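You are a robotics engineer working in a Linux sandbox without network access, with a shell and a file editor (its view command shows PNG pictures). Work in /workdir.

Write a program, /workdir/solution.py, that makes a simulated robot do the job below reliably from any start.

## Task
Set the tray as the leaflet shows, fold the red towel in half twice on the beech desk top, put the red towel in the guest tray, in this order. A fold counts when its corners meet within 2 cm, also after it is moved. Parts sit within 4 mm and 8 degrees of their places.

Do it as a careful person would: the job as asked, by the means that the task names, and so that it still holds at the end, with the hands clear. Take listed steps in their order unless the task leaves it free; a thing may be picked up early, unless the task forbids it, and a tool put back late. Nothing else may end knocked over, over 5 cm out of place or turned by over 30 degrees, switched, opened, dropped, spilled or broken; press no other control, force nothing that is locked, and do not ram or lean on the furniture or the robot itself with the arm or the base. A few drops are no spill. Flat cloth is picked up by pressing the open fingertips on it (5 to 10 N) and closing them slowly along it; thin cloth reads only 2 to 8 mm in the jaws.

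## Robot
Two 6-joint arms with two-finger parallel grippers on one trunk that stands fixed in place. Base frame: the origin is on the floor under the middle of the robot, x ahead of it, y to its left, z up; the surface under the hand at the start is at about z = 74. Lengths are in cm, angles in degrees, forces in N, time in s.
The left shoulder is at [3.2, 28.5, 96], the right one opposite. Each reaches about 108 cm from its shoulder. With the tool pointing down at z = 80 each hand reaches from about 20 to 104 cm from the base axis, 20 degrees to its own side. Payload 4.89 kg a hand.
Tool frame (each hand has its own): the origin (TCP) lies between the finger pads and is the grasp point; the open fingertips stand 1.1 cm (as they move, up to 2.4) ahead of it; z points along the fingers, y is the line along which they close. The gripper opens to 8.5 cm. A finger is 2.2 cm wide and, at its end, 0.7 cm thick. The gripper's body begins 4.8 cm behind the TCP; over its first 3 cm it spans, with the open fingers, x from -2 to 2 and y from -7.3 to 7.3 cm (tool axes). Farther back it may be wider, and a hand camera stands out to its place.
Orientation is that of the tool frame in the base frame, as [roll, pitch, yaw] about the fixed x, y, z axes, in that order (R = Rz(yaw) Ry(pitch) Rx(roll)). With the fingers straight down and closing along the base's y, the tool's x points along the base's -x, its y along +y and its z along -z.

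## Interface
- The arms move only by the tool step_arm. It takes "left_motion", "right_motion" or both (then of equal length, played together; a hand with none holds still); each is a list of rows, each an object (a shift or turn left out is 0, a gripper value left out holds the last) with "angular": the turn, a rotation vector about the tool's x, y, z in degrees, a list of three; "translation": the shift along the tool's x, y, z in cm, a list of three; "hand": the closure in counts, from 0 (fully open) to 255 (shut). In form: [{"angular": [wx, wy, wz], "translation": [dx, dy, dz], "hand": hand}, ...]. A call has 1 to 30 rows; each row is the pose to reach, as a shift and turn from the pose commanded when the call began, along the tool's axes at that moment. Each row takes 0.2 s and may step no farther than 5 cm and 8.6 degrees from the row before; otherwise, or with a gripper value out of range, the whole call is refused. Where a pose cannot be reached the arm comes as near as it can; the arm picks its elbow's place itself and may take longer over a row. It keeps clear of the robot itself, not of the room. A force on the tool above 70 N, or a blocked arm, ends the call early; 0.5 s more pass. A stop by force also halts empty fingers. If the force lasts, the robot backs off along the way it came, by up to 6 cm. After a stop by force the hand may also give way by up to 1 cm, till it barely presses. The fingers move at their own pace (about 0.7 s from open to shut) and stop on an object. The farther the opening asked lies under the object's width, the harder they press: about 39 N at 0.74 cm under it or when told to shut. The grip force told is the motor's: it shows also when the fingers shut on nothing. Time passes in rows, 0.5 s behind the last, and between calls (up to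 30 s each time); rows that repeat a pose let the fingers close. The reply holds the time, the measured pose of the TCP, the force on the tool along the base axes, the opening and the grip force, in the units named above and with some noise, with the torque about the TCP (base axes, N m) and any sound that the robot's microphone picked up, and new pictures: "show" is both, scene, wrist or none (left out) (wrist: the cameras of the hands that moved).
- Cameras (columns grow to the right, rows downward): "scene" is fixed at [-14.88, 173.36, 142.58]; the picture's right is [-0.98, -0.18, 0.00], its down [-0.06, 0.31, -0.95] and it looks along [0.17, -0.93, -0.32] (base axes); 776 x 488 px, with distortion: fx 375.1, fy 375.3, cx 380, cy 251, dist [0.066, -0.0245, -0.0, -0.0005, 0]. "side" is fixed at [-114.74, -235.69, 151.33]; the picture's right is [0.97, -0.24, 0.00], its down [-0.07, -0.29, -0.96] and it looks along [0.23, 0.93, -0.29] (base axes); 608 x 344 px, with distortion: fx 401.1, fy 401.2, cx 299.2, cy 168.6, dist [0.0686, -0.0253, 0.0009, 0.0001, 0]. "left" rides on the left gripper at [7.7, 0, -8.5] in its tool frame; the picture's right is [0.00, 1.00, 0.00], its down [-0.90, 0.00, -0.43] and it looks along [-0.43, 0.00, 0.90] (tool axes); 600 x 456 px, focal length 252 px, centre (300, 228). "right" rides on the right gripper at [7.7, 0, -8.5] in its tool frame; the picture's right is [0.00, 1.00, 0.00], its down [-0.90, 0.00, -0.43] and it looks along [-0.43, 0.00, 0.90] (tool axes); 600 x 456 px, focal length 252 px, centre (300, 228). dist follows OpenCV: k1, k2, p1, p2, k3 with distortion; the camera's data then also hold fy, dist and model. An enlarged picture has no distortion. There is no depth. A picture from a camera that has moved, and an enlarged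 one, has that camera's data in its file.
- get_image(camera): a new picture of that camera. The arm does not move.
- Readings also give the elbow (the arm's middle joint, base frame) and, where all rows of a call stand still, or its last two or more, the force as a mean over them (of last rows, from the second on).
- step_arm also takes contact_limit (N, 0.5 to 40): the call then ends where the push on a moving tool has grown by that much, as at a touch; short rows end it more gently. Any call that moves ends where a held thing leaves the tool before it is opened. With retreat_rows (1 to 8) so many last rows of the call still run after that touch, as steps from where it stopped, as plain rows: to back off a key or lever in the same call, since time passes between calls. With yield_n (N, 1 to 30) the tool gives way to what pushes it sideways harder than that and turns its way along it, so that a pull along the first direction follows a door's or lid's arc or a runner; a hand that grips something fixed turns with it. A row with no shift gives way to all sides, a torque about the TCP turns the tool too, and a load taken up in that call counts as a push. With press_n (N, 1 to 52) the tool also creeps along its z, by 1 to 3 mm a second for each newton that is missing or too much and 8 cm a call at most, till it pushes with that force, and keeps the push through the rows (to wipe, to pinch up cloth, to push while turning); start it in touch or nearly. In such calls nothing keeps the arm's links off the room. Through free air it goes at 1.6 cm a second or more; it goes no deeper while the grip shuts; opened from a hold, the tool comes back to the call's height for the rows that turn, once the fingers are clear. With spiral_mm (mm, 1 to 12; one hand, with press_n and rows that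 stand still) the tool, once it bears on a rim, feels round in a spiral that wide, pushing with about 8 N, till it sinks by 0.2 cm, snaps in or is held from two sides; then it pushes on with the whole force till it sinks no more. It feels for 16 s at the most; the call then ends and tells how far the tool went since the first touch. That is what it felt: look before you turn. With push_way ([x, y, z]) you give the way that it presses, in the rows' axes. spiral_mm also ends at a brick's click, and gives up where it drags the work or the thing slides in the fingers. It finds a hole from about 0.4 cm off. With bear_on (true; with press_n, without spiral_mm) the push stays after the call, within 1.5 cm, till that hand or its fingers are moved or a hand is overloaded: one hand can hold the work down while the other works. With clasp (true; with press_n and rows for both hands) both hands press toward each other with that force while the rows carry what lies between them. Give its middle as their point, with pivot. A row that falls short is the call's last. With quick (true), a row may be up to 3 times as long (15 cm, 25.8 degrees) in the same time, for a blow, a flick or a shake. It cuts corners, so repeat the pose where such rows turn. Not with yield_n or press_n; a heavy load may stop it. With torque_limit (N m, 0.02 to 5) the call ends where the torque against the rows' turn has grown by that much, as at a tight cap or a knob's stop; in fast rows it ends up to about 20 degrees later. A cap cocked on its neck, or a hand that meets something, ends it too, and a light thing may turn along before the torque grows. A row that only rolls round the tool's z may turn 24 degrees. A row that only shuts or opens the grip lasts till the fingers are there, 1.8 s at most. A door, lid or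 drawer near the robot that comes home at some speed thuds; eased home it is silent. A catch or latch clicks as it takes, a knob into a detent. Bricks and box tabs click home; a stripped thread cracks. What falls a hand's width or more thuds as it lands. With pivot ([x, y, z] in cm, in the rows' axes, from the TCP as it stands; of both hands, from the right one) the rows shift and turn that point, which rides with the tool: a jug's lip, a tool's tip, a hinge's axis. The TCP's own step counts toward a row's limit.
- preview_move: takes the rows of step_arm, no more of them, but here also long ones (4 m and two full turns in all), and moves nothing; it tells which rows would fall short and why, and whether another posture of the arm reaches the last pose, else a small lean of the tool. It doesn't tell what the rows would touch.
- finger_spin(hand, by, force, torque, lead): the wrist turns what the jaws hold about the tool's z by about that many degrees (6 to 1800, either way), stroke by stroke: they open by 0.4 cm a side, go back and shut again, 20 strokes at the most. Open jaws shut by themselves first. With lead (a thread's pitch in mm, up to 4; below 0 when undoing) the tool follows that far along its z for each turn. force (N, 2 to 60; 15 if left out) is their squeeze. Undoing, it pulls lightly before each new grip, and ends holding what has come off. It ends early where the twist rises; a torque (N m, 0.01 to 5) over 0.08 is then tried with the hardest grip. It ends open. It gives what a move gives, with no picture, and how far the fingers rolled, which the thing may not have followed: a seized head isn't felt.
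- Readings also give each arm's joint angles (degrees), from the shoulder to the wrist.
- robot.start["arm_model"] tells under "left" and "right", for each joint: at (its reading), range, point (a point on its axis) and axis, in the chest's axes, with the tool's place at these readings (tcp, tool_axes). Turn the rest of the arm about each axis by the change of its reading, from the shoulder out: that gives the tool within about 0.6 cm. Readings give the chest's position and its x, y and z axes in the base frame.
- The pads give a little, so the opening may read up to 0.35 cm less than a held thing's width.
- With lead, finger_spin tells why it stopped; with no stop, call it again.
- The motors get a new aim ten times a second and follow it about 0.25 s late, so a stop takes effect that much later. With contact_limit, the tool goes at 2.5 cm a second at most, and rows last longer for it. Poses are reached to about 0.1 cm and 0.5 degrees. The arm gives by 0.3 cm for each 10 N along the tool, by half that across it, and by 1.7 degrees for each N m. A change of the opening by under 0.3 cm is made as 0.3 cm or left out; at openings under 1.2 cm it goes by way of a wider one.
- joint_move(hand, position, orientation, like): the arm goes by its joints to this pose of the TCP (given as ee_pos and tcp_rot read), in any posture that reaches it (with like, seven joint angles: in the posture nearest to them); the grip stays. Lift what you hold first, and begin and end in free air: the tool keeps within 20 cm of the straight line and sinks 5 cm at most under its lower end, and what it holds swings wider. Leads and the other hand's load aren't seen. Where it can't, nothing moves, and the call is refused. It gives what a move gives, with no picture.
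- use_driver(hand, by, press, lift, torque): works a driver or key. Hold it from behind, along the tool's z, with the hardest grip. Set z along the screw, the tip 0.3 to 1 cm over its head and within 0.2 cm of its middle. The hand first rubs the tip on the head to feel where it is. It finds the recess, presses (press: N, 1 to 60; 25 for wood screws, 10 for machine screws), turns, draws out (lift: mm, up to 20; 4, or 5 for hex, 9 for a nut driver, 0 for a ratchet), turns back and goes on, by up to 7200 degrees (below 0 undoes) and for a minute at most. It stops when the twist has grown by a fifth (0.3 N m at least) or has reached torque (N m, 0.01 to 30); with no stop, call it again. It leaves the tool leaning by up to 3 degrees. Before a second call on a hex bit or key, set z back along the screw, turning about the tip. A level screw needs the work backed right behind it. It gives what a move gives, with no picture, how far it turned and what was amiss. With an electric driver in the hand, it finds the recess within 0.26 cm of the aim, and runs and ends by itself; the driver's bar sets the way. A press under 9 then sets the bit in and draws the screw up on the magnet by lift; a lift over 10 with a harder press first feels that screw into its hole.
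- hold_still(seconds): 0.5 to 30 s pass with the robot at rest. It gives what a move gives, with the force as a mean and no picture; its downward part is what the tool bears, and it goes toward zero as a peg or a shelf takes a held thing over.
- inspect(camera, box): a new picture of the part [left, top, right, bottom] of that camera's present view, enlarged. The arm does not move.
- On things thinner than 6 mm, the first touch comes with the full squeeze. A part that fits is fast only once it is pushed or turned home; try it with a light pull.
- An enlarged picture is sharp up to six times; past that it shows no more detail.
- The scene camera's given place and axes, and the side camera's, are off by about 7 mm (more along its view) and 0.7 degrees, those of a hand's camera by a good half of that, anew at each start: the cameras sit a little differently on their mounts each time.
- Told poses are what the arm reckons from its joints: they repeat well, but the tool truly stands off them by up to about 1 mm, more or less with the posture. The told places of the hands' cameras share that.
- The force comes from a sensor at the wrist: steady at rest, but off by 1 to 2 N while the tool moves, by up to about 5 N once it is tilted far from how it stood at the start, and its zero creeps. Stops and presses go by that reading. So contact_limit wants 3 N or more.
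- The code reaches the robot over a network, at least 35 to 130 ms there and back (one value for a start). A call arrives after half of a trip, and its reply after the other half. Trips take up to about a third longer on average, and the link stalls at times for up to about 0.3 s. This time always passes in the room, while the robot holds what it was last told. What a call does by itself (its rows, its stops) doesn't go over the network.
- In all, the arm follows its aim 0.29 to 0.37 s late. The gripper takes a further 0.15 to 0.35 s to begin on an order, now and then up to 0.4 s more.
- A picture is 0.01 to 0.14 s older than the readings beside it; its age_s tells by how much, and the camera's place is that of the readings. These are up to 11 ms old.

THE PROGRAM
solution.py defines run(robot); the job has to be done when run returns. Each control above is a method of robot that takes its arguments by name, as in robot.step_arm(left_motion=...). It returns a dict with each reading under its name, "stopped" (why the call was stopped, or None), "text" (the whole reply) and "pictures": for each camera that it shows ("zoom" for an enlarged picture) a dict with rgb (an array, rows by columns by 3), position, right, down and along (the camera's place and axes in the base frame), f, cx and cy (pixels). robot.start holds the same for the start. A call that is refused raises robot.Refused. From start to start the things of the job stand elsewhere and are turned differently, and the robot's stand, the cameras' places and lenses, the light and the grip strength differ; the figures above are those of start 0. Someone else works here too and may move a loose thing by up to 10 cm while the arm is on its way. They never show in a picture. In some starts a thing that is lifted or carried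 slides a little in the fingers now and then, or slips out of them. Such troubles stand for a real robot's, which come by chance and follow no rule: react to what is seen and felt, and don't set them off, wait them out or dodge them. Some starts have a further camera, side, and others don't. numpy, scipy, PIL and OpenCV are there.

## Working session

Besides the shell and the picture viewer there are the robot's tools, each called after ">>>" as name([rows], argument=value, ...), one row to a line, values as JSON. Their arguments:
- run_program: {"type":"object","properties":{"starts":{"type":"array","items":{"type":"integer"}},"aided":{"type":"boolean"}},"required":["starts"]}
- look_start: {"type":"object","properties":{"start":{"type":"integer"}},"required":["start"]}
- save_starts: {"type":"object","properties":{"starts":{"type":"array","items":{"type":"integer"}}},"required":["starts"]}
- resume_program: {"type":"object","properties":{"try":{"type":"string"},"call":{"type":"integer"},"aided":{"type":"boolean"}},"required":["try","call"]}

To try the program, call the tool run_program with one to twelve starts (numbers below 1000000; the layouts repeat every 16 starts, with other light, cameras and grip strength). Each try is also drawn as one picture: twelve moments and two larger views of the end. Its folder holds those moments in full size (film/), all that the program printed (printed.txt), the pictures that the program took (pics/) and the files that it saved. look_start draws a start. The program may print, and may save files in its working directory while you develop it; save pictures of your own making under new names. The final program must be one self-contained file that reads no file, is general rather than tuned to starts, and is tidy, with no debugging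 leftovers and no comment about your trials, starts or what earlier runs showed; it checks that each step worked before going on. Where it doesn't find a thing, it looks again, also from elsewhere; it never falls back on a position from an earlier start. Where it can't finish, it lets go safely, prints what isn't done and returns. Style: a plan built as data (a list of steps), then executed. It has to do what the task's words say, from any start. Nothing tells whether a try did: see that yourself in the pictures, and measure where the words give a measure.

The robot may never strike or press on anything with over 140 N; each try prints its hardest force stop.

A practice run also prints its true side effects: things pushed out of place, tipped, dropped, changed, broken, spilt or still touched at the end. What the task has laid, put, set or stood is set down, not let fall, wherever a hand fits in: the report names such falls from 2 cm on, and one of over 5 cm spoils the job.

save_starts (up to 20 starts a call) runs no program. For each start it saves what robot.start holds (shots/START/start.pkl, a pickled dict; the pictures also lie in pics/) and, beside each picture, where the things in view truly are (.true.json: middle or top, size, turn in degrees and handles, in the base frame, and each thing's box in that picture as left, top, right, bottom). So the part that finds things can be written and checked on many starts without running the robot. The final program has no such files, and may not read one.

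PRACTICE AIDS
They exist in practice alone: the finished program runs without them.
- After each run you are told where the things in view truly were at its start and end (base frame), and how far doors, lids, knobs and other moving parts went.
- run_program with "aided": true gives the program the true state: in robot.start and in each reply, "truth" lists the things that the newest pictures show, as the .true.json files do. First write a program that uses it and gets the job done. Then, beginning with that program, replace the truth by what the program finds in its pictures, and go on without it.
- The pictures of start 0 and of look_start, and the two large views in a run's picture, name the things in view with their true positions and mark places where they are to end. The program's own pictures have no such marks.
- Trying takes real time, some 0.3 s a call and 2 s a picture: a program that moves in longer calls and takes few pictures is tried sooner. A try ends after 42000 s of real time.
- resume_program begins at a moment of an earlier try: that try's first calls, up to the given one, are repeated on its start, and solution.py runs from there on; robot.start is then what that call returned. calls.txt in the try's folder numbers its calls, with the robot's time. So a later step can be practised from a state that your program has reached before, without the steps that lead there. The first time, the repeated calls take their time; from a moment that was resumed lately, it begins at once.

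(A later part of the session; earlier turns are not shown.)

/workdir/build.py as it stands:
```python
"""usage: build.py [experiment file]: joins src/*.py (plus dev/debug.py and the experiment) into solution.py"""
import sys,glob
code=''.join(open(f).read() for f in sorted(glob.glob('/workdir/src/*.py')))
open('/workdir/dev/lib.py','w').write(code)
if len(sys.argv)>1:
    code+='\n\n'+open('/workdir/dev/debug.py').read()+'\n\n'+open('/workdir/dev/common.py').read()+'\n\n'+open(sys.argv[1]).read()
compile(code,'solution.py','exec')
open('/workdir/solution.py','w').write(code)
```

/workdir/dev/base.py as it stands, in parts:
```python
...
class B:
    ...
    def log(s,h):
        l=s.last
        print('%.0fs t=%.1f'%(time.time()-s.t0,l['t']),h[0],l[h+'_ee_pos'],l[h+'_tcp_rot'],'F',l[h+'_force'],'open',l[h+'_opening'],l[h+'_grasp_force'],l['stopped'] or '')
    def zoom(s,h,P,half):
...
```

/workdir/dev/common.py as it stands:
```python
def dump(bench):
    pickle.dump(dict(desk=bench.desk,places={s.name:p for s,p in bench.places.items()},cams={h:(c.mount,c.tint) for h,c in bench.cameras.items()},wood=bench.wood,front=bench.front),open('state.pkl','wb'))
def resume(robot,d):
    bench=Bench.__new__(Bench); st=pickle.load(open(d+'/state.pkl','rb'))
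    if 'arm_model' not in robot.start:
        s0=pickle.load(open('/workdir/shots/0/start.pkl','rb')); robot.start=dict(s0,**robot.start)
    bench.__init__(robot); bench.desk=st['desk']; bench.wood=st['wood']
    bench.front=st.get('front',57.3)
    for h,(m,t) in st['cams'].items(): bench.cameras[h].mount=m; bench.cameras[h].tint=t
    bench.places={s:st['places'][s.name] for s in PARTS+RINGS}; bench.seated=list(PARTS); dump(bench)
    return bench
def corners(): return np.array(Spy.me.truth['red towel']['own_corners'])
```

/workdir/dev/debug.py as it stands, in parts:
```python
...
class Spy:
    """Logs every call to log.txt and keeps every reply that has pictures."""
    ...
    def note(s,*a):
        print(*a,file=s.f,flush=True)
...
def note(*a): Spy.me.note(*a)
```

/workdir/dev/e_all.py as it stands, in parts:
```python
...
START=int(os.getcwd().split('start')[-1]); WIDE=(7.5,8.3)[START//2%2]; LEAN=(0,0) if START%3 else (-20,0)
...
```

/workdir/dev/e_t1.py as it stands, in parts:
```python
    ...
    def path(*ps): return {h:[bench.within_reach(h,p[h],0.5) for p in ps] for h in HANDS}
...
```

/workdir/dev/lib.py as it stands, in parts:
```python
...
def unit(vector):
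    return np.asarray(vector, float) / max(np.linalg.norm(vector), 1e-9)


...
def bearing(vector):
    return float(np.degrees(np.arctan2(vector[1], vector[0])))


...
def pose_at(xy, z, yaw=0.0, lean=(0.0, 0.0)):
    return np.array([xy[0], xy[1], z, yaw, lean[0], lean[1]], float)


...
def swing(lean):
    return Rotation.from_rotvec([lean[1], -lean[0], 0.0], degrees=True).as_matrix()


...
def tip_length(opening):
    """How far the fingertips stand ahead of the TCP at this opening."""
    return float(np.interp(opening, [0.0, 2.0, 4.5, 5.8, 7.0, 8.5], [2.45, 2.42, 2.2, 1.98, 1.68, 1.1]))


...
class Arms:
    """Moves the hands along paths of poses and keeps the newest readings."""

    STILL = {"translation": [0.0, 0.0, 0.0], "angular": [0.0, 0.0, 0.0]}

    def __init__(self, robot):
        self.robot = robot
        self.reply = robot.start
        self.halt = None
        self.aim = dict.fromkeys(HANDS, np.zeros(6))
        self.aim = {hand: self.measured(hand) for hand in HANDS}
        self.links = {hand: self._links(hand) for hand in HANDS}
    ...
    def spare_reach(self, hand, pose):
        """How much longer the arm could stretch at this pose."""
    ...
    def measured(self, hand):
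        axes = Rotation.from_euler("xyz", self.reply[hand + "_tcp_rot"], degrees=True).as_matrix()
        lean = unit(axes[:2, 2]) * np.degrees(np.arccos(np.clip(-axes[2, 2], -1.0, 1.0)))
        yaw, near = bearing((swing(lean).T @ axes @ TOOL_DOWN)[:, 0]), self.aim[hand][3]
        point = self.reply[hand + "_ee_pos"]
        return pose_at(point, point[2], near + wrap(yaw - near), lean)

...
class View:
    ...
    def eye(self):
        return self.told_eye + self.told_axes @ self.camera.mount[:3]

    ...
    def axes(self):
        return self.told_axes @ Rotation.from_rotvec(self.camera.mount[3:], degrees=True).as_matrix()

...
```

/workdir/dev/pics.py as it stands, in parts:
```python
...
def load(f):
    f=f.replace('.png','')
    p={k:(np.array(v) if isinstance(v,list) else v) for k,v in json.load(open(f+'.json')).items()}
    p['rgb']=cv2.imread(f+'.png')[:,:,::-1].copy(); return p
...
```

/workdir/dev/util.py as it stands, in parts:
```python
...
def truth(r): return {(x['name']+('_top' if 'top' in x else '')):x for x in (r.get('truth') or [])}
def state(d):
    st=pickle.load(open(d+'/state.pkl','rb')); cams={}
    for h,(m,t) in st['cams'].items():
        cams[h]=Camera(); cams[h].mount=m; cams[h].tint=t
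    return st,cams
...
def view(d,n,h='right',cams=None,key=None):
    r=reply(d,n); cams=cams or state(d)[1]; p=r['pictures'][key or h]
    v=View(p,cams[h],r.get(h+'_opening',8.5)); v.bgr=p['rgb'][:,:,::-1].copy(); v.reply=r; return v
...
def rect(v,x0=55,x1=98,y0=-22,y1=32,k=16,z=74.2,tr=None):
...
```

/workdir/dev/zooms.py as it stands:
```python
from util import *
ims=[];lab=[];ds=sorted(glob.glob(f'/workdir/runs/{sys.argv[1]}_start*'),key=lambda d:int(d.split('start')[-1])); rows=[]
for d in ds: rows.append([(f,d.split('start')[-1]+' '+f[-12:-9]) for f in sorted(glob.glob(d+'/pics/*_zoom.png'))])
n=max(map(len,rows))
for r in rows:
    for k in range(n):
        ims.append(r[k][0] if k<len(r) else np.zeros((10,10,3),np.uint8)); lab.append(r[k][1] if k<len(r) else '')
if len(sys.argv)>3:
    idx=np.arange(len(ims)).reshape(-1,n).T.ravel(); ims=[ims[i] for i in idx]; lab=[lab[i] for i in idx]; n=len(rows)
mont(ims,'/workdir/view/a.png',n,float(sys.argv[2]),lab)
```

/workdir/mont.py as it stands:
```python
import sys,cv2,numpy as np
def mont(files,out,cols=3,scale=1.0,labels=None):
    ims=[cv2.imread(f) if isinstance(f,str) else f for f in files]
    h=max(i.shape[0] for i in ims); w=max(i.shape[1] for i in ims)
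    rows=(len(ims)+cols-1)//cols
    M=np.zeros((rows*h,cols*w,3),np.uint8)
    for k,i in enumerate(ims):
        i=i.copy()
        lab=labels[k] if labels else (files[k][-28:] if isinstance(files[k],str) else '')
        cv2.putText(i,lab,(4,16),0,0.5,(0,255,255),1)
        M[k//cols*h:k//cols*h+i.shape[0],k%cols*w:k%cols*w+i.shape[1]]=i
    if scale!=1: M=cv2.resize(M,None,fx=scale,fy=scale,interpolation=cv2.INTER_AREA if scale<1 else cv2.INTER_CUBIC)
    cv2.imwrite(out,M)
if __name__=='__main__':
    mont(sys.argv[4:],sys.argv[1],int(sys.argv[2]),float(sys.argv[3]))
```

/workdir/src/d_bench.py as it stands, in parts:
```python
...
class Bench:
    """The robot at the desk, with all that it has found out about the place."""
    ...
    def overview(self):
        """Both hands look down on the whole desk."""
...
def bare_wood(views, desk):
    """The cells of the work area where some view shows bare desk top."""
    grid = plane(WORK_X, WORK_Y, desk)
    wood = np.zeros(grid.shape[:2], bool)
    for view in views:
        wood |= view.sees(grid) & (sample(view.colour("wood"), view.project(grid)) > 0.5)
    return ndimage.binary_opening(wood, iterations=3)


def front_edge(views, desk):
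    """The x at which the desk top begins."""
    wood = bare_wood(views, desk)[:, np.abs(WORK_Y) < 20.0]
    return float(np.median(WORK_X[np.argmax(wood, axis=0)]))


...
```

View /workdir/view/a.png

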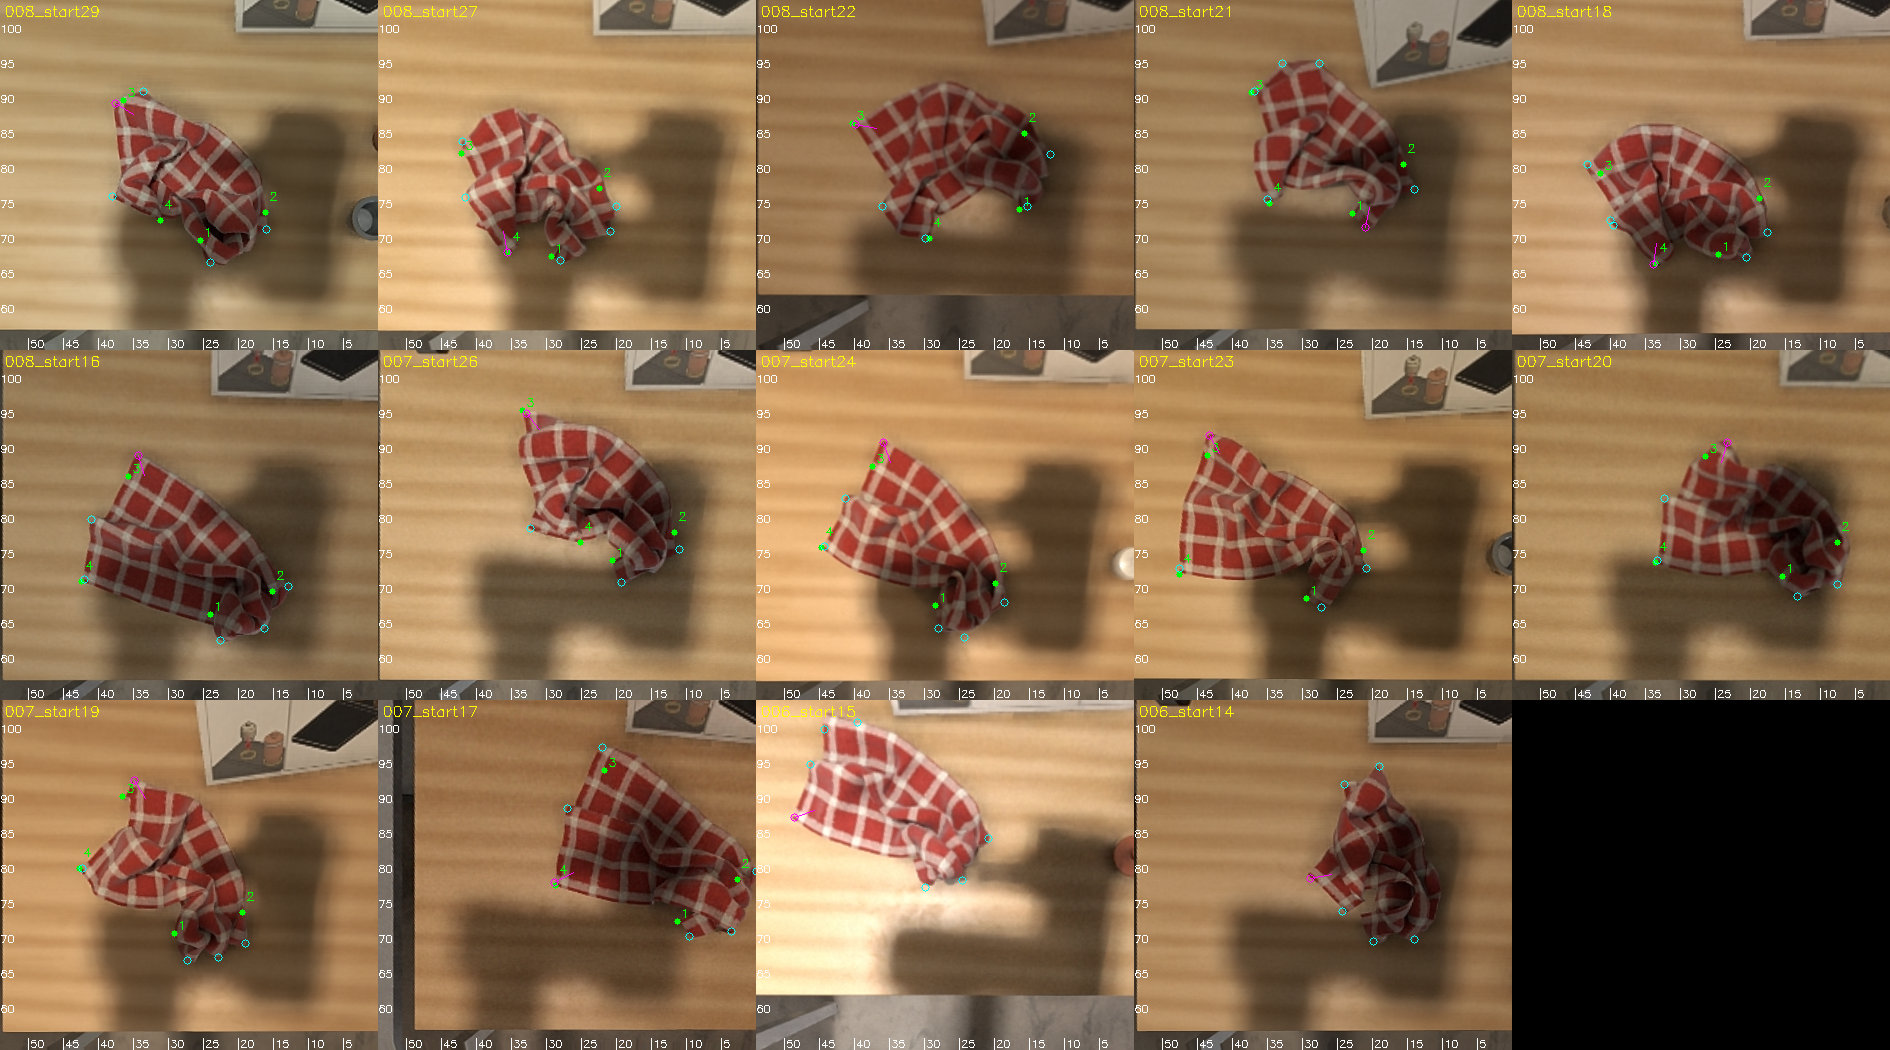

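```bash
cd /workdir && sed -i 's/    return float(np.median(WORK_X\[np.argmax(wood, axis=0)\]))/    return float(np.median(WORK_X[np.argmax(wood, axis=0)])) + 2 * CELL/' src/d_bench.py && python build.py dev/e_all.py && cat > dev/mock.py <<'E'
"""kinematic mock: flat synthetic pictures, checks rows and reach"""
import sys,os,pickle,numpy as np,cv2
from scipy.spatial.transform import Rotation as R
FRONT=float(sys.argv[1]); TY=float(sys.argv[2])
os.makedirs('/tmp/m_start%s'%sys.argv[3],exist_ok=True); os.chdir('/tmp/m_start%s'%sys.argv[3]); open('log.txt','w')
sys.path.insert(0,'/workdir'); import solution as S
K=8; xs=np.arange(30,130,1/K); ys=np.arange(-90,90,1/K); X,Y=np.meshgrid(xs,ys,indexing='ij')
def draw(polys):
    im=np.zeros(X.shape+(3,),np.uint8); im[:]=(190,140,85); im[X<FRONT]=(90,88,85); im[(abs(X-FRONT-22.3)<18.5)&(abs(Y-TY)<10.5)]=(45,45,45)
    for P,ang in polys:
        m=np.zeros(X.shape,np.uint8); cv2.fillPoly(m,[np.int32([((p[1]+90)*K,(p[0]-30)*K) for p in P])],1)
        c,s=np.cos(np.radians(ang)),np.sin(np.radians(ang)); w=((X*c+Y*s)%4.4<1)|((Y*c-X*s)%4.4<1)
        im[(m>0)&~w]=(150,40,32); im[(m>0)&w]=(175,125,105)
    return im
def box(c,a,b): return [(c[0]+i*a/2,c[1]+j*b/2) for i,j in((1,1),(1,-1),(-1,-1),(-1,1))]
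F=FRONT; Yc=max(TY+35.5,2)
STAGES=[[([(F+32,36),(F+14,42),(F+8,18),(F+18,14)],20)],
 [([(F+17,Yc+27),(F+8,Yc+2),(F+16,Yc-16),(F+26,Yc+4)],30)],
 [([(F+5,Yc+23.7),(F+5,Yc-23.7),(F+27.3,Yc-8)],-35+90),([(F+5,Yc+23.7),(F+5,Yc-23.7),(F+27.3,Yc+8)],55-0)],
 [(box((F+16,Yc),27.3,38.8),0)],[(box((F+13,Yc),13.6,38.8),0)],[(box((F+17,Yc-8),19.4,13.6),0)],[(box((F+16.7,TY),19.4,13.6),0)]]
STAGES[2][0]=(STAGES[2][0][0],35)
IM=[draw(s) for s in STAGES]
class Robot:
    Refused=ValueError
    def __init__(s):
        s.start=pickle.load(open('/workdir/shots/0/start.pkl','rb')); s.t=0; s.stage=0
        s.p={h:np.array(s.start[h+'_ee_pos'],float) for h in S.HANDS}; s.R={h:R.from_euler('xyz',s.start[h+'_tcp_rot'],degrees=True).as_matrix() for h in S.HANDS}; s.o=dict.fromkeys(S.HANDS,8.5); s.worst={}
    def pic(s,h):
        A=s.R[h]; eye=s.p[h]+A@[7.7,0,-8.5]; ax=[A@np.array(v) for v in([0,1,0],[-.903,0,-.43],[-.43,0,.903])]
        u,v=np.meshgrid((np.arange(600)-299.5)/252,(np.arange(456)-227.5)/252); d=u[...,None]*ax[0]+v[...,None]*ax[1]+ax[2]
        P=eye+d*((74-eye[2])/np.minimum(d[...,2:],-.01))
        return dict(rgb=cv2.remap(IM[s.stage],np.float32((P[...,1]+90)*K),np.float32((P[...,0]-30)*K),1,borderMode=cv2.BORDER_REPLICATE),position=eye,right=ax[0],down=ax[1],along=ax[2],f=252,cx=300,cy=228)
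    def reply(s,hs=()):
        r=dict(t=round(s.t,1),stopped=None,text='',pictures={h:s.pic(h) for h in hs})
        for h in S.HANDS: r.update({h+'_ee_pos':s.p[h].round(2).tolist(),h+'_tcp_rot':R.from_matrix(s.R[h]).as_euler('xyz',degrees=True).round(1).tolist(),h+'_force':[0,0,0],h+'_opening':max(s.o[h],.3),h+'_grasp_force':0})
        return r
    def inspect(s,**k): return s.reply()
    def get_image(s,camera): return s.reply([camera])
    def step_arm(s,show=None,**k):
        hs=[h for h in S.HANDS if h+'_motion' in k]; adv=False
        for h in hs:
            rows=k[h+'_motion']; assert 1<=len(rows)<=30; p0,R0=s.p[h],s.R[h]; was=s.o[h]
            for r in rows:
                p=p0+R0@r['translation']; A=R0@R.from_rotvec(r['angular'],degrees=True).as_matrix()
                assert np.linalg.norm(p-s.p[h])<5 and np.degrees(R.from_matrix(s.R[h].T@A).magnitude())<8.6,(p-s.p[h])
                s.p[h],s.R[h]=p,A
                if 'hand' in r: s.o[h]=8.5*(1-r['hand']/255)
                lean=S.unit(A[:2,2])*np.degrees(np.arccos(min(1,-A[2,2]))); yaw=S.bearing((S.swing(lean).T@A@S.TOOL_DOWN)[:,0])
                sp=s.arms.spare_reach(h,S.pose_at(p,p[2],yaw,lean))
                if sp<0.4 or abs(yaw)>140: print('  !!',h,p.round(1),round(yaw),lean.round(),round(sp,1),'stage',s.stage)
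            if 'press_n' in k: s.p[h][2]=74+S.tip_length(s.o[h])
            adv|=was<.5 and s.o[h]>2
        if adv or (s.stage==0 and hs==['right'] and s.o['left']<.5): s.stage+=1
        s.t+=.2*len(rows)+.7
        return s.reply(hs if show else ())
rob=Robot(); spy=S.Spy(rob); b=S.Bench(spy); rob.arms=b.arms; b.overview(); b.front=FRONT
b.places={x:np.array([FRONT+34.8,TY+(-4.5 if x not in(S.POT,S.SMALL_RING) else 4.9),74.5]) for x in S.PARTS+S.RINGS}
for f in eval(sys.argv[4],vars(S)): S.note('STEP',f.__name__); f(b)
print('ok',rob.t)
E
for a in "57.3 -30.5 1" "62.3 -45.5 0"; do python dev/mock.py $a "(spread_towel,fold_lengthwise,fold_across,stow_towel)" 2>&1 | tail -12; done; grep -v "^#" /tmp/m_start0/log.txt | cut -c1-170
```

```text
ok 150.6
ok 149.5
STEP spread_towel
      corners [([70.25, 18.25], 105, np.float32(0.79), -153), ([76.25, 41.75], 92, np.float32(0.81), -164), ([80.25, 14.25], 108, np.float32(0.8), -149), ([94.0, 36.0], 8
   pinch at left [91.2 34.9] changed 0.01
   pinched [0.3]
   tail [ 78.25 -13.75] length 41.76576364080992
   pinch at right [ 78.3 -10.8] changed 0.00
   pinched [0.3]
   stretched to 44.0011497276889
      pair [89.25 -6.  ] [67.25 25.25] [-3.4  0.   0.3  0. ]
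      pair [89.25 10.  ] [ 67.25 -21.5 ] [-0.1 -0.   0.3  0. ]
   pinch at left [86.3  9.4] changed 0.01
   pinch at right [ 68.7 -18.9] changed 0.02
   pinched [0.3, 0.3]
   stretched to 38.00000017372533
STEP fold_lengthwise
   flat? share 1.00 [78.3  1.9] [38.8 27. ] 90.0 0.0
   pinch at left [78.5 19.5] changed 0.02
   pinch at right [ 78.5 -15.8] changed 0.00
   pinched [0.3, 0.3]
   stretched to 38.797500179435396
STEP fold_across
   folded? share 0.494 [75.1  2. ] [38.5 13.3] 90.0 0.3
   pinch at right [75.1  2. ] changed 0.01
   pinched [0.3]
STEP stow_towel
   folded? share 0.251 [79.1 -6.2] [19.3 13.5] 0.0 0.0
   tray [ 79.25 -44.5 ] guess [ 79.  -45.3] score 0.79
   pinch at right [86.1 -6.2] changed 0.03
   pinched [0.3]
   folded? share 0.250 [ 78.7 -45.5] [19.  13.5] 0.0 0.0
   tray [ 79.  -45.5] guess [ 79.2 -44.5] score 0.79
```

>>> run_program(starts=[33,37,38,42,46,47], aided=true)

```text
start 33: the program ran to its end; ended at 328 s after 120 calls; force stops 0; side effects: none; picture: runs/013_start33/film.png
truly, at the start (base frame, cm): clay cup middle [71.5, -27.1, 77.6], turned 155.0 degrees; tea strainer middle [82.7, -26.6, 76.4], turned -173.0 degrees; clay lid middle [64.7, -17.9, 75.5], turned 22.0 degrees; sugar pot middle [87.7, -17.8, 76.8], turned -62.0 degrees; red towel middle [80.9, 11.9, 75.8], its own corners [[72.4, 11.2, 75.2], [78.4, 2.6, 74.1], [93.9, 21.8, 74.1], [77.5, 28.7, 74.1]], 42% lying open; beech desk top top [87.8, -11.0, 74.0], turned -90.0 degrees; guest tray top [74.0, -45.5, 74.5], turned -90.0 degrees; guest tray middle [79.6, -45.5, 75.0], turned -90.0 degrees
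truly, at the end (base frame, cm): clay cup middle [92.2, -49.9, 78.1], turned 155.0 degrees; tea strainer middle [92.3, -50.0, 80.1], turned -170.0 degrees; clay lid middle [92.4, -50.0, 83.4], turned 22.0 degrees; sugar pot middle [92.0, -40.5, 77.3], turned -57.0 degrees; red towel middle [74.3, -45.6, 75.4], its own corners [[66.4, -52.9, 74.6], [62.6, -49.7, 74.6], [66.4, -52.4, 75.6], [65.9, -52.5, 75.8]], 26% lying open; beech desk top top [87.8, -11.0, 74.0], turned -90.0 degrees; guest tray top [74.0, -45.5, 74.5], turned -90.0 degrees; guest tray middle [79.6, -45.5, 75.0], turned -90.0 degrees

start 37: the program ran to its end; ended at 331 s after 118 calls; force stops 0; side effects: none; picture: runs/013_start37/film.png
truly, at the start (base frame, cm): clay cup middle [84.5, -23.9, 77.6], turned -34.0 degrees; tea strainer middle [74.6, -9.5, 76.4], turned -85.0 degrees; clay lid middle [71.9, -18.8, 75.5], turned 94.0 degrees; sugar pot middle [83.0, -13.6, 76.8], turned 22.0 degrees; red towel middle [81.9, 25.1, 75.9], its own corners [[73.5, 22.8, 74.1], [80.5, 15.5, 74.1], [90.8, 37.2, 74.1], [75.0, 34.7, 75.5]], 31% lying open; beech desk top top [87.8, -6.0, 74.0], turned -90.0 degrees; guest tray top [74.0, -40.5, 74.5], turned -90.0 degrees; guest tray middle [79.6, -40.5, 75.0], turned -90.0 degrees
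truly, at the end (base frame, cm): clay cup middle [92.1, -45.0, 78.1], turned -24.0 degrees; tea strainer middle [92.1, -45.0, 80.1], turned -85.0 degrees; clay lid middle [92.2, -45.0, 83.4], turned 98.0 degrees; sugar pot middle [92.1, -35.4, 77.3], turned 27.0 degrees; red towel middle [73.5, -40.4, 75.2], its own corners [[62.9, -45.7, 75.3], [64.7, -44.4, 75.1], [67.4, -49.8, 74.8], [65.5, -49.0, 74.9]], 26% lying open; beech desk top top [87.8, -6.0, 74.0], turned -90.0 degrees; guest tray top [74.0, -40.5, 74.5], turned -90.0 degrees; guest tray middle [79.6, -40.5, 75.0], turned -90.0 degrees

start 38: the program ran to its end; ended at 235 s after 86 calls; force stops 0; side effects: none; picture: runs/013_start38/film.png
truly, at the start (base frame, cm): clay cup middle [89.5, -15.3, 77.6], turned 175.0 degrees; tea strainer middle [89.2, -4.9, 76.4], turned 32.0 degrees; clay lid middle [69.2, -18.0, 75.5], turned -125.0 degrees; sugar pot middle [79.1, -23.5, 76.8], turned -153.0 degrees; red towel middle [81.5, 23.8, 75.7], its own corners [[74.1, 16.3, 74.1], [84.9, 15.6, 74.1], [86.3, 40.2, 74.1], [69.9, 29.2, 74.1]], 37% lying open; beech desk top top [92.8, -6.0, 74.0], turned -90.0 degrees; guest tray top [79.0, -40.5, 74.5], turned -90.0 degrees; guest tray middle [84.6, -40.5, 75.0], turned -90.0 degrees
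truly, at the end (base frame, cm): clay cup middle [97.0, -45.1, 78.1], turned -155.0 degrees; tea strainer middle [97.1, -45.2, 80.1], turned 32.0 degrees; clay lid middle [97.2, -45.3, 83.4], turned -125.0 degrees; sugar pot middle [97.0, -35.5, 77.3], turned -148.0 degrees; red towel middle [79.2, 3.8, 74.5], its own corners [[91.7, -15.5, 74.7], [65.5, -14.5, 74.1], [70.1, 24.4, 74.1], [93.1, 20.6, 75.4]], 85% lying open; beech desk top top [92.8, -6.0, 74.0], turned -90.0 degrees; guest tray top [79.0, -40.5, 74.5], turned -90.0 degrees; guest tray middle [84.6, -40.5, 75.0], turned -90.0 degrees; guest tray leaflet middle [109.4, 1.2, 87.3], turned -83.0 degrees
FAILED the towel does not lie flat

start 42: the program ran to its end; ended at 218 s after 86 calls; force stops 0; side effects: none; picture: runs/013_start42/film.png
truly, at the start (base frame, cm): clay cup middle [79.5, -14.1, 77.6], turned -123.0 degrees; tea strainer middle [90.8, -11.8, 76.4], turned -154.0 degrees; clay lid middle [67.1, -9.8, 75.5], turned 21.0 degrees; sugar pot middle [75.7, -23.7, 76.8], turned 76.0 degrees; red towel middle [81.2, 21.5, 75.9], its own corners [[73.9, 20.5, 74.2], [78.0, 11.7, 74.1], [95.3, 33.3, 74.1], [76.5, 25.1, 74.6]], 32% lying open; beech desk top top [87.8, -6.0, 74.0], turned -90.0 degrees; guest tray top [74.0, -40.5, 74.5], turned -90.0 degrees; guest tray middle [79.6, -40.5, 75.0], turned -90.0 degrees
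truly, at the end (base frame, cm): clay cup middle [92.1, -45.1, 78.1], turned -123.0 degrees; tea strainer middle [92.0, -45.2, 80.1], turned -154.0 degrees; clay lid middle [92.1, -45.3, 83.4], turned 21.0 degrees; sugar pot middle [92.0, -35.5, 77.3], turned 79.0 degrees; red towel middle [74.7, 1.1, 74.5], its own corners [[61.6, -18.0, 74.4], [87.7, -17.4, 74.1], [85.6, 20.5, 75.0], [65.2, 21.1, 74.4]], 82% lying open; beech desk top top [87.8, -6.0, 74.0], turned -90.0 degrees; guest tray top [74.0, -40.5, 74.5], turned -90.0 degrees; guest tray middle [79.6, -40.5, 75.0], turned -90.0 degrees; guest tray leaflet middle [107.9, -2.2, 87.3], turned -90.0 degrees
FAILED the towel does not lie flat

start 46: the program ran to its end; ended at 238 s after 86 calls; force stops 0; side effects: none; picture: runs/013_start46/film.png
truly, at the start (base frame, cm): clay cup middle [64.3, -3.0, 77.6], turned -98.0 degrees; tea strainer middle [69.6, -14.8, 76.4], turned -72.0 degrees; clay lid middle [80.1, -14.7, 75.5], turned 71.0 degrees; sugar pot middle [91.7, -22.9, 76.8], turned 68.0 degrees; red towel middle [79.4, 18.7, 76.2], its own corners [[73.5, 21.7, 74.1], [75.7, 12.5, 74.1], [92.3, 24.3, 74.1], [73.7, 23.8, 74.1]], 26% lying open; beech desk top top [87.8, -6.0, 74.0], turned -90.0 degrees; guest tray top [74.0, -40.5, 74.5], turned -90.0 degrees; guest tray middle [79.6, -40.5, 75.0], turned -90.0 degrees
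truly, at the end (base frame, cm): clay cup middle [92.1, -45.1, 78.1], turned -98.0 degrees; tea strainer middle [92.2, -45.1, 80.1], turned -72.0 degrees; clay lid middle [92.2, -45.2, 83.4], turned 71.0 degrees; sugar pot middle [92.0, -35.5, 77.3], turned 73.0 degrees; red towel middle [78.7, -0.8, 75.0], its own corners [[88.2, -12.2, 74.1], [63.5, -16.7, 75.0], [74.4, 1.1, 74.1], [79.2, 15.0, 74.1]], 37% lying open; beech desk top top [87.8, -6.0, 74.0], turned -90.0 degrees; guest tray top [74.0, -40.5, 74.5], turned -90.0 degrees; guest tray middle [79.6, -40.5, 75.0], turned -90.0 degrees; guest tray leaflet middle [107.4, -0.4, 87.3], turned -90.0 degrees
FAILED the towel does not lie flat

start 47: the program ran to its end; ended at 337 s after 124 calls; force stops 0; side effects: none; picture: runs/013_start47/film.png
truly, at the start (base frame, cm): clay cup middle [91.0, -3.0, 77.6], turned -171.0 degrees; tea strainer middle [77.9, -11.0, 76.4], turned -62.0 degrees; clay lid middle [81.6, 0.2, 75.5], turned 166.0 degrees; sugar pot middle [86.2, -14.9, 76.8], turned 110.0 degrees; red towel middle [87.2, 31.9, 75.6], its own corners [[81.0, 31.4, 74.8], [84.6, 22.3, 74.1], [100.3, 44.0, 74.1], [87.1, 48.8, 74.1]], 37% lying open; beech desk top top [92.8, 4.0, 74.0], turned -90.0 degrees; guest tray top [79.0, -30.5, 74.5], turned -90.0 degrees; guest tray middle [84.6, -30.5, 75.0], turned -90.0 degrees
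truly, at the end (base frame, cm): clay cup middle [97.1, -35.0, 78.1], turned -171.0 degrees; tea strainer middle [97.0, -34.9, 80.1], turned -62.0 degrees; clay lid middle [97.1, -34.9, 83.4], turned 166.0 degrees; sugar pot middle [97.1, -25.5, 77.3], turned 115.0 degrees; red towel middle [77.3, -30.3, 75.1], its own corners [[67.2, -38.7, 75.0], [66.6, -35.3, 75.9], [69.2, -36.5, 74.8], [70.7, -37.6, 75.2]], 28% lying open; beech desk top top [92.8, 4.0, 74.0], turned -90.0 degrees; guest tray top [79.0, -30.5, 74.5], turned -90.0 degrees; guest tray middle [84.6, -30.5, 75.0], turned -90.0 degrees
FAILED the towel does not lie within the tray
```

```bash
cd /workdir; cat > dev/rep.sh <<'E'
for d in /workdir/runs/$1_start*; do echo "== $d"; sed -n '/TRAY DONE/,$p' $d/log.txt | grep -vE "^#|      towel|      corners|      pair" | sed 's/^ *//' | cut -c1-${2:-170} | tr '\n' '|' | sed 's/|STEP/\nSTEP/g'; echo; grep STOP $d/log.txt | grep -v contact_limit | cut -c1-250; done
E
bash dev/rep.sh 013; cd dev; python zooms.py 013 0.5 T
```

```text
== /workdir/runs/013_start33
TRAY DONE
STEP spread_towel|TRUTH [[72.4, 11.2, 75.2], [78.4, 2.6, 74.1], [93.9, 21.8, 74.1], [77.5, 28.7, 74.1]] pairs 10.5 17.8 all 26.12|pinch at left [79.3 26. ] changed 0.00|pinched [0.2]|TRUTH [[69.2, 8.3, 74.1], [75.6, -13.9, 74.1], [77.4, 22.2, 74.1], [74.7, 31.3, 78.4]] pairs 23.1 10.4 all 45.41|tail [ 75.75 -13.5 ] length 41.528309074727694|pinch at right [ 75.  -10.6] changed 0.01|pinched [0.23]|stretched to 42.69187181237114|TRUTH [[80.4, -5.4, 74.1], [61.0, -20.9, 75.6], [81.2, 10.7, 74.1], [59.5, 25.6, 75.6]] pairs 24.9 26.4 all 46.52|pinch at left [77.6 10.3] changed 0.01|pinch at right [ 61.3 -18.4] changed 0.02|pinched [0.29, 0.84]|stretched to 33.98583470656025
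STEP fold_lengthwise|TRUTH [[62.0, -18.0, 74.1], [88.7, -15.7, 75.0], [88.3, 20.9, 75.2], [61.3, 21.7, 74.2]] pairs 26.8 27.0 all 46.97|flat? share 0.95 [74.   1.9] [37.5 26.5] 91.6 1.5|pinch at left [74.8 18.8] changed 0.01|pinch at right [ 75.6 -15. ] changed 0.07|pinched [0.29, 0.29]|stretched to 35.93727428336608
STEP fold_across|TRUTH [[63.4, -18.1, 74.1], [70.8, -13.2, 74.1], [63.2, 20.9, 74.1], [63.1, 21.6, 74.4]] pairs 8.9 0.8 all 39.70|folded? share 0.493 [69.6  1.8] [38.5 13.3] 89.2 1.1|pinch at right [69.6  1.8] changed 0.09|pinched [0.41]
STEP stow_towel|TRUTH [[72.4, -10.5, 74.1], [61.6, -9.5, 74.1], [65.3, -13.1, 74.1], [65.7, -14.6, 74.2]] pairs 10.8 1.6 all 10.85|folded? share 0.248 [72.5 -6.5] [19.9 13.6] 6.0 1.1|tray [ 74.25 -45.25] guess [ 74.  -45.3] score 0.84|pinch at right [79.7 -5.8] changed 0.10|pinched [0.49]|TRUTH [[66.4, -52.9, 74.6], [62.6, -49.7, 74.6], [66.4, -52.4, 75.6], [65.9, -52.5, 75.8]] pairs 5.0 0.5 all 4.97|folded? share 0.294 [ 73.7 -45.5] [21.6 14.5] 0.5 1.5|tray [ 74.25 -45.5 ] guess [ 74.2 -45.2] score 0.77|
== /workdir/runs/013_start37
TRAY DONE
STEP spread_towel|TRUTH [[73.5, 22.8, 74.1], [80.5, 15.5, 74.1], [90.8, 37.2, 74.1], [75.0, 34.7, 75.5]] pairs 10.1 16.1 all 24.02|pinch at left [74.2 20.2] changed 0.03|pinched [0.35]|TRUTH [[74.4, 29.0, 76.4], [71.6, 11.4, 74.3], [69.4, -4.2, 74.9], [75.3, 8.2, 74.1]] pairs 17.9 13.8 all 33.61|tail [71.   -6.75] length 34.903319057539846|pinch at right [71.6 -3.8] changed 0.02|pinched [1.43]|stretched to 38.80875314345786|TRUTH [[61.4, 22.2, 74.1], [76.6, 14.4, 74.7], [60.1, -14.1, 74.1], [74.0, -6.8, 74.6]] pairs 17.1 15.7 all 36.32|pinch at left [58.5 21.5] changed 0.03|pinch at right [70.9 -6.1] changed 0.03|pinched [0.29, 0.24]|stretched to 33.16906097105845
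STEP fold_lengthwise|TRUTH [[85.9, 19.7, 74.1], [64.3, 21.5, 74.1], [61.8, -17.2, 74.3], [88.3, -17.1, 74.1]] pairs 21.7 26.5 all 45.45|flat? share 0.92 [75.   1.7] [38.2 25.6] 87.8 1.1|pinch at left [77.8 19. ] changed 0.02|pinch at right [ 75.4 -15.7] changed 0.07|pinched [0.24, 0.24]|stretched to 36.944365254023765
STEP fold_across|TRUTH [[63.5, 21.6, 74.1], [63.2, 21.2, 74.1], [63.2, -17.7, 74.4], [63.7, -17.9, 74.1]] pairs 0.5 0.6 all 39.50|folded? share 0.509 [69.7  1.9] [39.2 13.5] 90.3 0.7|pinch at right [69.7  1.9] changed 0.05|pinched [0.73]
STEP stow_towel|TRUTH [[60.6, -8.0, 74.1], [62.1, -9.1, 74.2], [71.9, -12.6, 74.1], [63.1, -10.5, 74.2]] pairs 1.9 9.0 all 12.20|folded? share 0.272 [72.4 -5.2] [20.5 14. ] -10.3 1.2|tray [ 74.  -40.5] guess [ 74.  -40.4] score 0.90|pinch at right [79.9 -6.6] changed 0.05|pinched [0.44]|TRUTH [[62.9, -45.7, 75.3], [64.7, -44.4, 75.1], [67.4, -49.8, 74.8], [65.5, -49.0, 74.9]] pairs 2.2 2.1 all 6.11|folded? share 0.279 [ 73.1 -40.9] [19.7 15.3] -3.2 1.9|tray [ 74.25 -40.75] guess [ 74.  -40.5] score 0.89|
== /workdir/runs/013_start38
TRAY DONE
STEP spread_towel|TRUTH [[74.1, 16.3, 74.1], [84.9, 15.6, 74.1], [86.3, 40.2, 74.1], [69.9, 29.2, 74.1]] pairs 10.8 19.7 all 26.83|pinch at left [85.4 36.9] changed 0.02|pinched [0.24]|TRUTH [[87.0, -12.4, 74.7], [70.6, -4.1, 74.2], [78.8, 31.2, 78.4], [76.7, 7.8, 74.1]] pairs 18.4 23.9 all 44.52|tail [ 87.25 -11.5 ] length 40.34873980600274|pinch at right [85.9 -8.8] changed 0.01|pinched [0.24]|stretched to 43.96662438009341|TRUTH [[63.1, -22.6, 74.6], [80.0, -4.4, 74.2], [63.2, 24.7, 74.3], [84.8, 8.3, 74.1]] pairs 24.8 27.1 all 47.30|pinch at left [81.1  8. ] changed 0.01|pinch at right [ 62.5 -20.2] changed 0.02|pinched [0.24, 0.29]|stretched to 34.03911677612704
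STEP fold_lengthwise|TRUTH [[91.7, -15.5, 74.7], [65.5, -14.5, 74.1], [70.1, 24.4, 74.1], [93.1, 20.6, 75.4]] pairs 26.2 23.3 all 45.38|flat? share 0.87 [78.2  2.7] [35.4 25.1] 87.0 3.4|FAILED the towel does not lie flat|
== /workdir/runs/013_start42
TRAY DONE
STEP spread_towel|TRUTH [[73.9, 20.5, 74.2], [78.0, 11.7, 74.1], [95.3, 33.3, 74.1], [76.5, 25.1, 74.6]] pairs 9.7 20.5 all 27.67|pinch at left [92.6 31.2] changed 0.02|pinched [0.27]|TRUTH [[71.3, -4.2, 74.1], [81.2, -0.5, 75.3], [75.5, 31.7, 77.1], [71.5, 14.3, 74.1]] pairs 10.6 18.1 all 36.27|tail [66.5  -9.25] length 38.06038644756894|pinch at right [67.7 -6.5] changed 0.02|pinched [1.4]|stretched to 39.32585491310302|TRUTH [[64.0, -14.3, 74.3], [76.0, -10.4, 74.2], [61.8, 23.2, 74.6], [78.7, 9.6, 74.1]] pairs 12.6 21.7 all 37.57|pinch at left [60.8 20.3] changed 0.05|pinch at right [72.8 -9.6] changed 0.02|pinched [0.35, 0.24]|stretched to 33.05399629037082
STEP fold_lengthwise|TRUTH [[61.6, -18.0, 74.4], [87.7, -17.4, 74.1], [85.6, 20.5, 75.0], [65.2, 21.1, 74.4]] pairs 26.1 20.4 all 45.37|flat? share 0.83 [73.4  1.6] [36.8 23.3] 86.8 3.5|FAILED the towel does not lie flat|
== /workdir/runs/013_start46
TRAY DONE
STEP spread_towel|TRUTH [[73.5, 21.7, 74.1], [75.7, 12.5, 74.1], [92.3, 24.3, 74.1], [73.7, 23.8, 74.1]] pairs 9.5 18.6 all 20.37|pinch at left [79.3 26. ] changed 0.02|pinched [0.44]|TRUTH [[77.9, 9.1, 74.1], [65.1, -6.0, 74.1], [77.7, 7.2, 76.1], [71.5, 27.2, 74.1]] pairs 19.8 21.0 all 33.81|tail [65.   -5.75] length 34.98658722006474|pinch at right [65.9 -2.9] changed 0.00|pinched [0.27]|stretched to 38.88150399194229|TRUTH [[80.8, -3.1, 74.1], [61.8, -19.8, 75.1], [82.2, 12.8, 74.2], [63.6, 16.8, 74.1]] pairs 25.3 19.0 all 38.47|pinch at left [62.  18.8] changed 0.05|pinch at right [77.3 -2.9] changed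 0.01|pinched [0.24, 0.36]|stretched to 27.530924058654957
STEP fold_lengthwise|TRUTH [[88.2, -12.2, 74.1], [63.5, -16.7, 75.0], [74.4, 1.1, 74.1], [79.2, 15.0, 74.1]] pairs 25.1 14.7 all 35.39|flat? share 0.38 [78.5 -4. ] [18.2 17.7] 24.7 9.8|FAILED the towel does not lie flat|
== /workdir/runs/013_start47
TRAY DONE
STEP spread_towel|TRUTH [[81.0, 31.4, 74.8], [84.6, 22.3, 74.1], [100.3, 44.0, 74.1], [87.1, 48.8, 74.1]] pairs 9.8 14.0 all 26.78|TRUTH [[81.0, 31.4, 74.8], [84.6, 22.3, 74.1], [100.3, 44.0, 74.1], [87.1, 48.8, 74.1]] pairs 9.8 14.0 all 26.78|pinch at left [88.2 45.8] changed 0.00|pinched [0.23]|TRUTH [[80.4, 4.0, 74.2], [78.2, -9.9, 74.2], [76.5, 12.2, 74.2], [80.7, 33.9, 74.4]] pairs 14.1 22.1 all 43.87|tail [78.  -9.5] length 40.558311491702455|pinch at right [77.5 -6.5] changed 0.00|pinched [0.23]|stretched to 43.97253367201236|TRUTH [[85.0, -2.1, 74.3], [65.4, -15.1, 74.9], [85.7, 15.3, 74.1], [65.0, 30.3, 75.0]] pairs 23.5 25.6 all 45.40|pinch at left [82.3 14.9] changed 0.01|pinch at right [ 65.3 -12. ] changed 0.02|pinched [0.33, 0.33]|stretched to 32.79261945083687
STEP fold_lengthwise|TRUTH [[70.4, -16.3, 74.1], [90.3, -13.9, 74.1], [93.1, 23.2, 74.8], [65.8, 22.9, 74.2]] pairs 20.0 27.3 all 45.56|flat? share 0.88 [79.   4.6] [37.3 24.6] 94.8 3.4|pinch at left [79.4 21.6] changed 0.08|pinch at right [ 83.7 -11.3] changed 0.07|pinched [0.23, 0.23]|stretched to 36.08154125209602
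STEP fold_across|TRUTH [[67.7, -15.0, 74.1], [71.0, -16.0, 74.1], [68.6, 23.6, 74.1], [68.1, 24.2, 74.3]] pairs 3.4 0.8 all 40.30|folded? share 0.515 [74.7  4.6] [38.8 13.7] 89.2 0.9|pinch at right [74.7  4.6] changed 0.07|pinched [0.33]
STEP stow_towel|TRUTH [[69.2, -9.1, 74.1], [66.5, -3.9, 74.1], [68.9, -8.7, 74.2], [68.9, -9.5, 74.6]] pairs 5.9 0.9 all 6.11|folded? share 0.267 [78.4 -2.8] [20.3 13.7] -4.0 1.4|tray [ 79.25 -30.25] guess [ 79.  -30.2] score 0.84|pinch at right [85.8 -3.3] changed 0.09|pinched [0.43]|TRUTH [[67.2, -38.7, 75.0], [66.6, -35.3, 75.9], [69.2, -36.5, 74.8], [70.7, -37.6, 75.2]] pairs 3.6 1.9 all 4.75|folded? share 0.304 [ 77.2 -30.9] [21.4 14.8] 4.1 1.0|tray [ 79.25 -30.5 ] guess [ 79.2 -30.2] score 0.80|FAILED the towel does not lie within the tray|
```

```bash
cd /workdir
cd dev && cat > sheet.py <<'E'
"""sheet.py RUN k cols [first last]: rectified zooms with truth corners, one row per start"""
from util import *
rows=[]; k=float(sys.argv[2]); a,b=(int(x) for x in sys.argv[3:5]) if len(sys.argv)>3 else (0,99)
for d in sorted(glob.glob(f'/workdir/runs/{sys.argv[1]}_start*'),key=lambda d:int(d.split('start')[-1])):
    log=open(d+'/log.txt').read(); row=[]; F=state(d)[0].get('front',57.3); last=None
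    for n,h in re.findall(r'^#(\d+) .*inspect.* camera=(\w+)',log,re.M):
        v=view(d,int(n),h,key='zoom'); t=truth(v.reply).get('red towel')
        if t and t['own_corners']==last: continue
        last=t and t['own_corners']; c=v.eye+v.axes[:,2]*0; ray=v.axes@np.append((v.size/2-v.centre)/v.focal,1); c=v.eye+ray*(74-v.eye[2])/ray[2]
        im=rect(v,int(F-3),int(F+35),int(c[1]-26),int(c[1]+26),k=k); row.append((im,d.split('start')[-1]+' #'+n))
    rows.append(row[a:b])
n=max(map(len,rows)); blank=(np.zeros((5,5,3),np.uint8),''); cells=[(r+[blank]*n)[i] for r in rows for i in range(n)]
mont([c[0] for c in cells],'/workdir/view/a.png',n,1.0,[c[1] for c in cells])
E
python sheet.py 013 7 1 7
```

```text
(no output)
```

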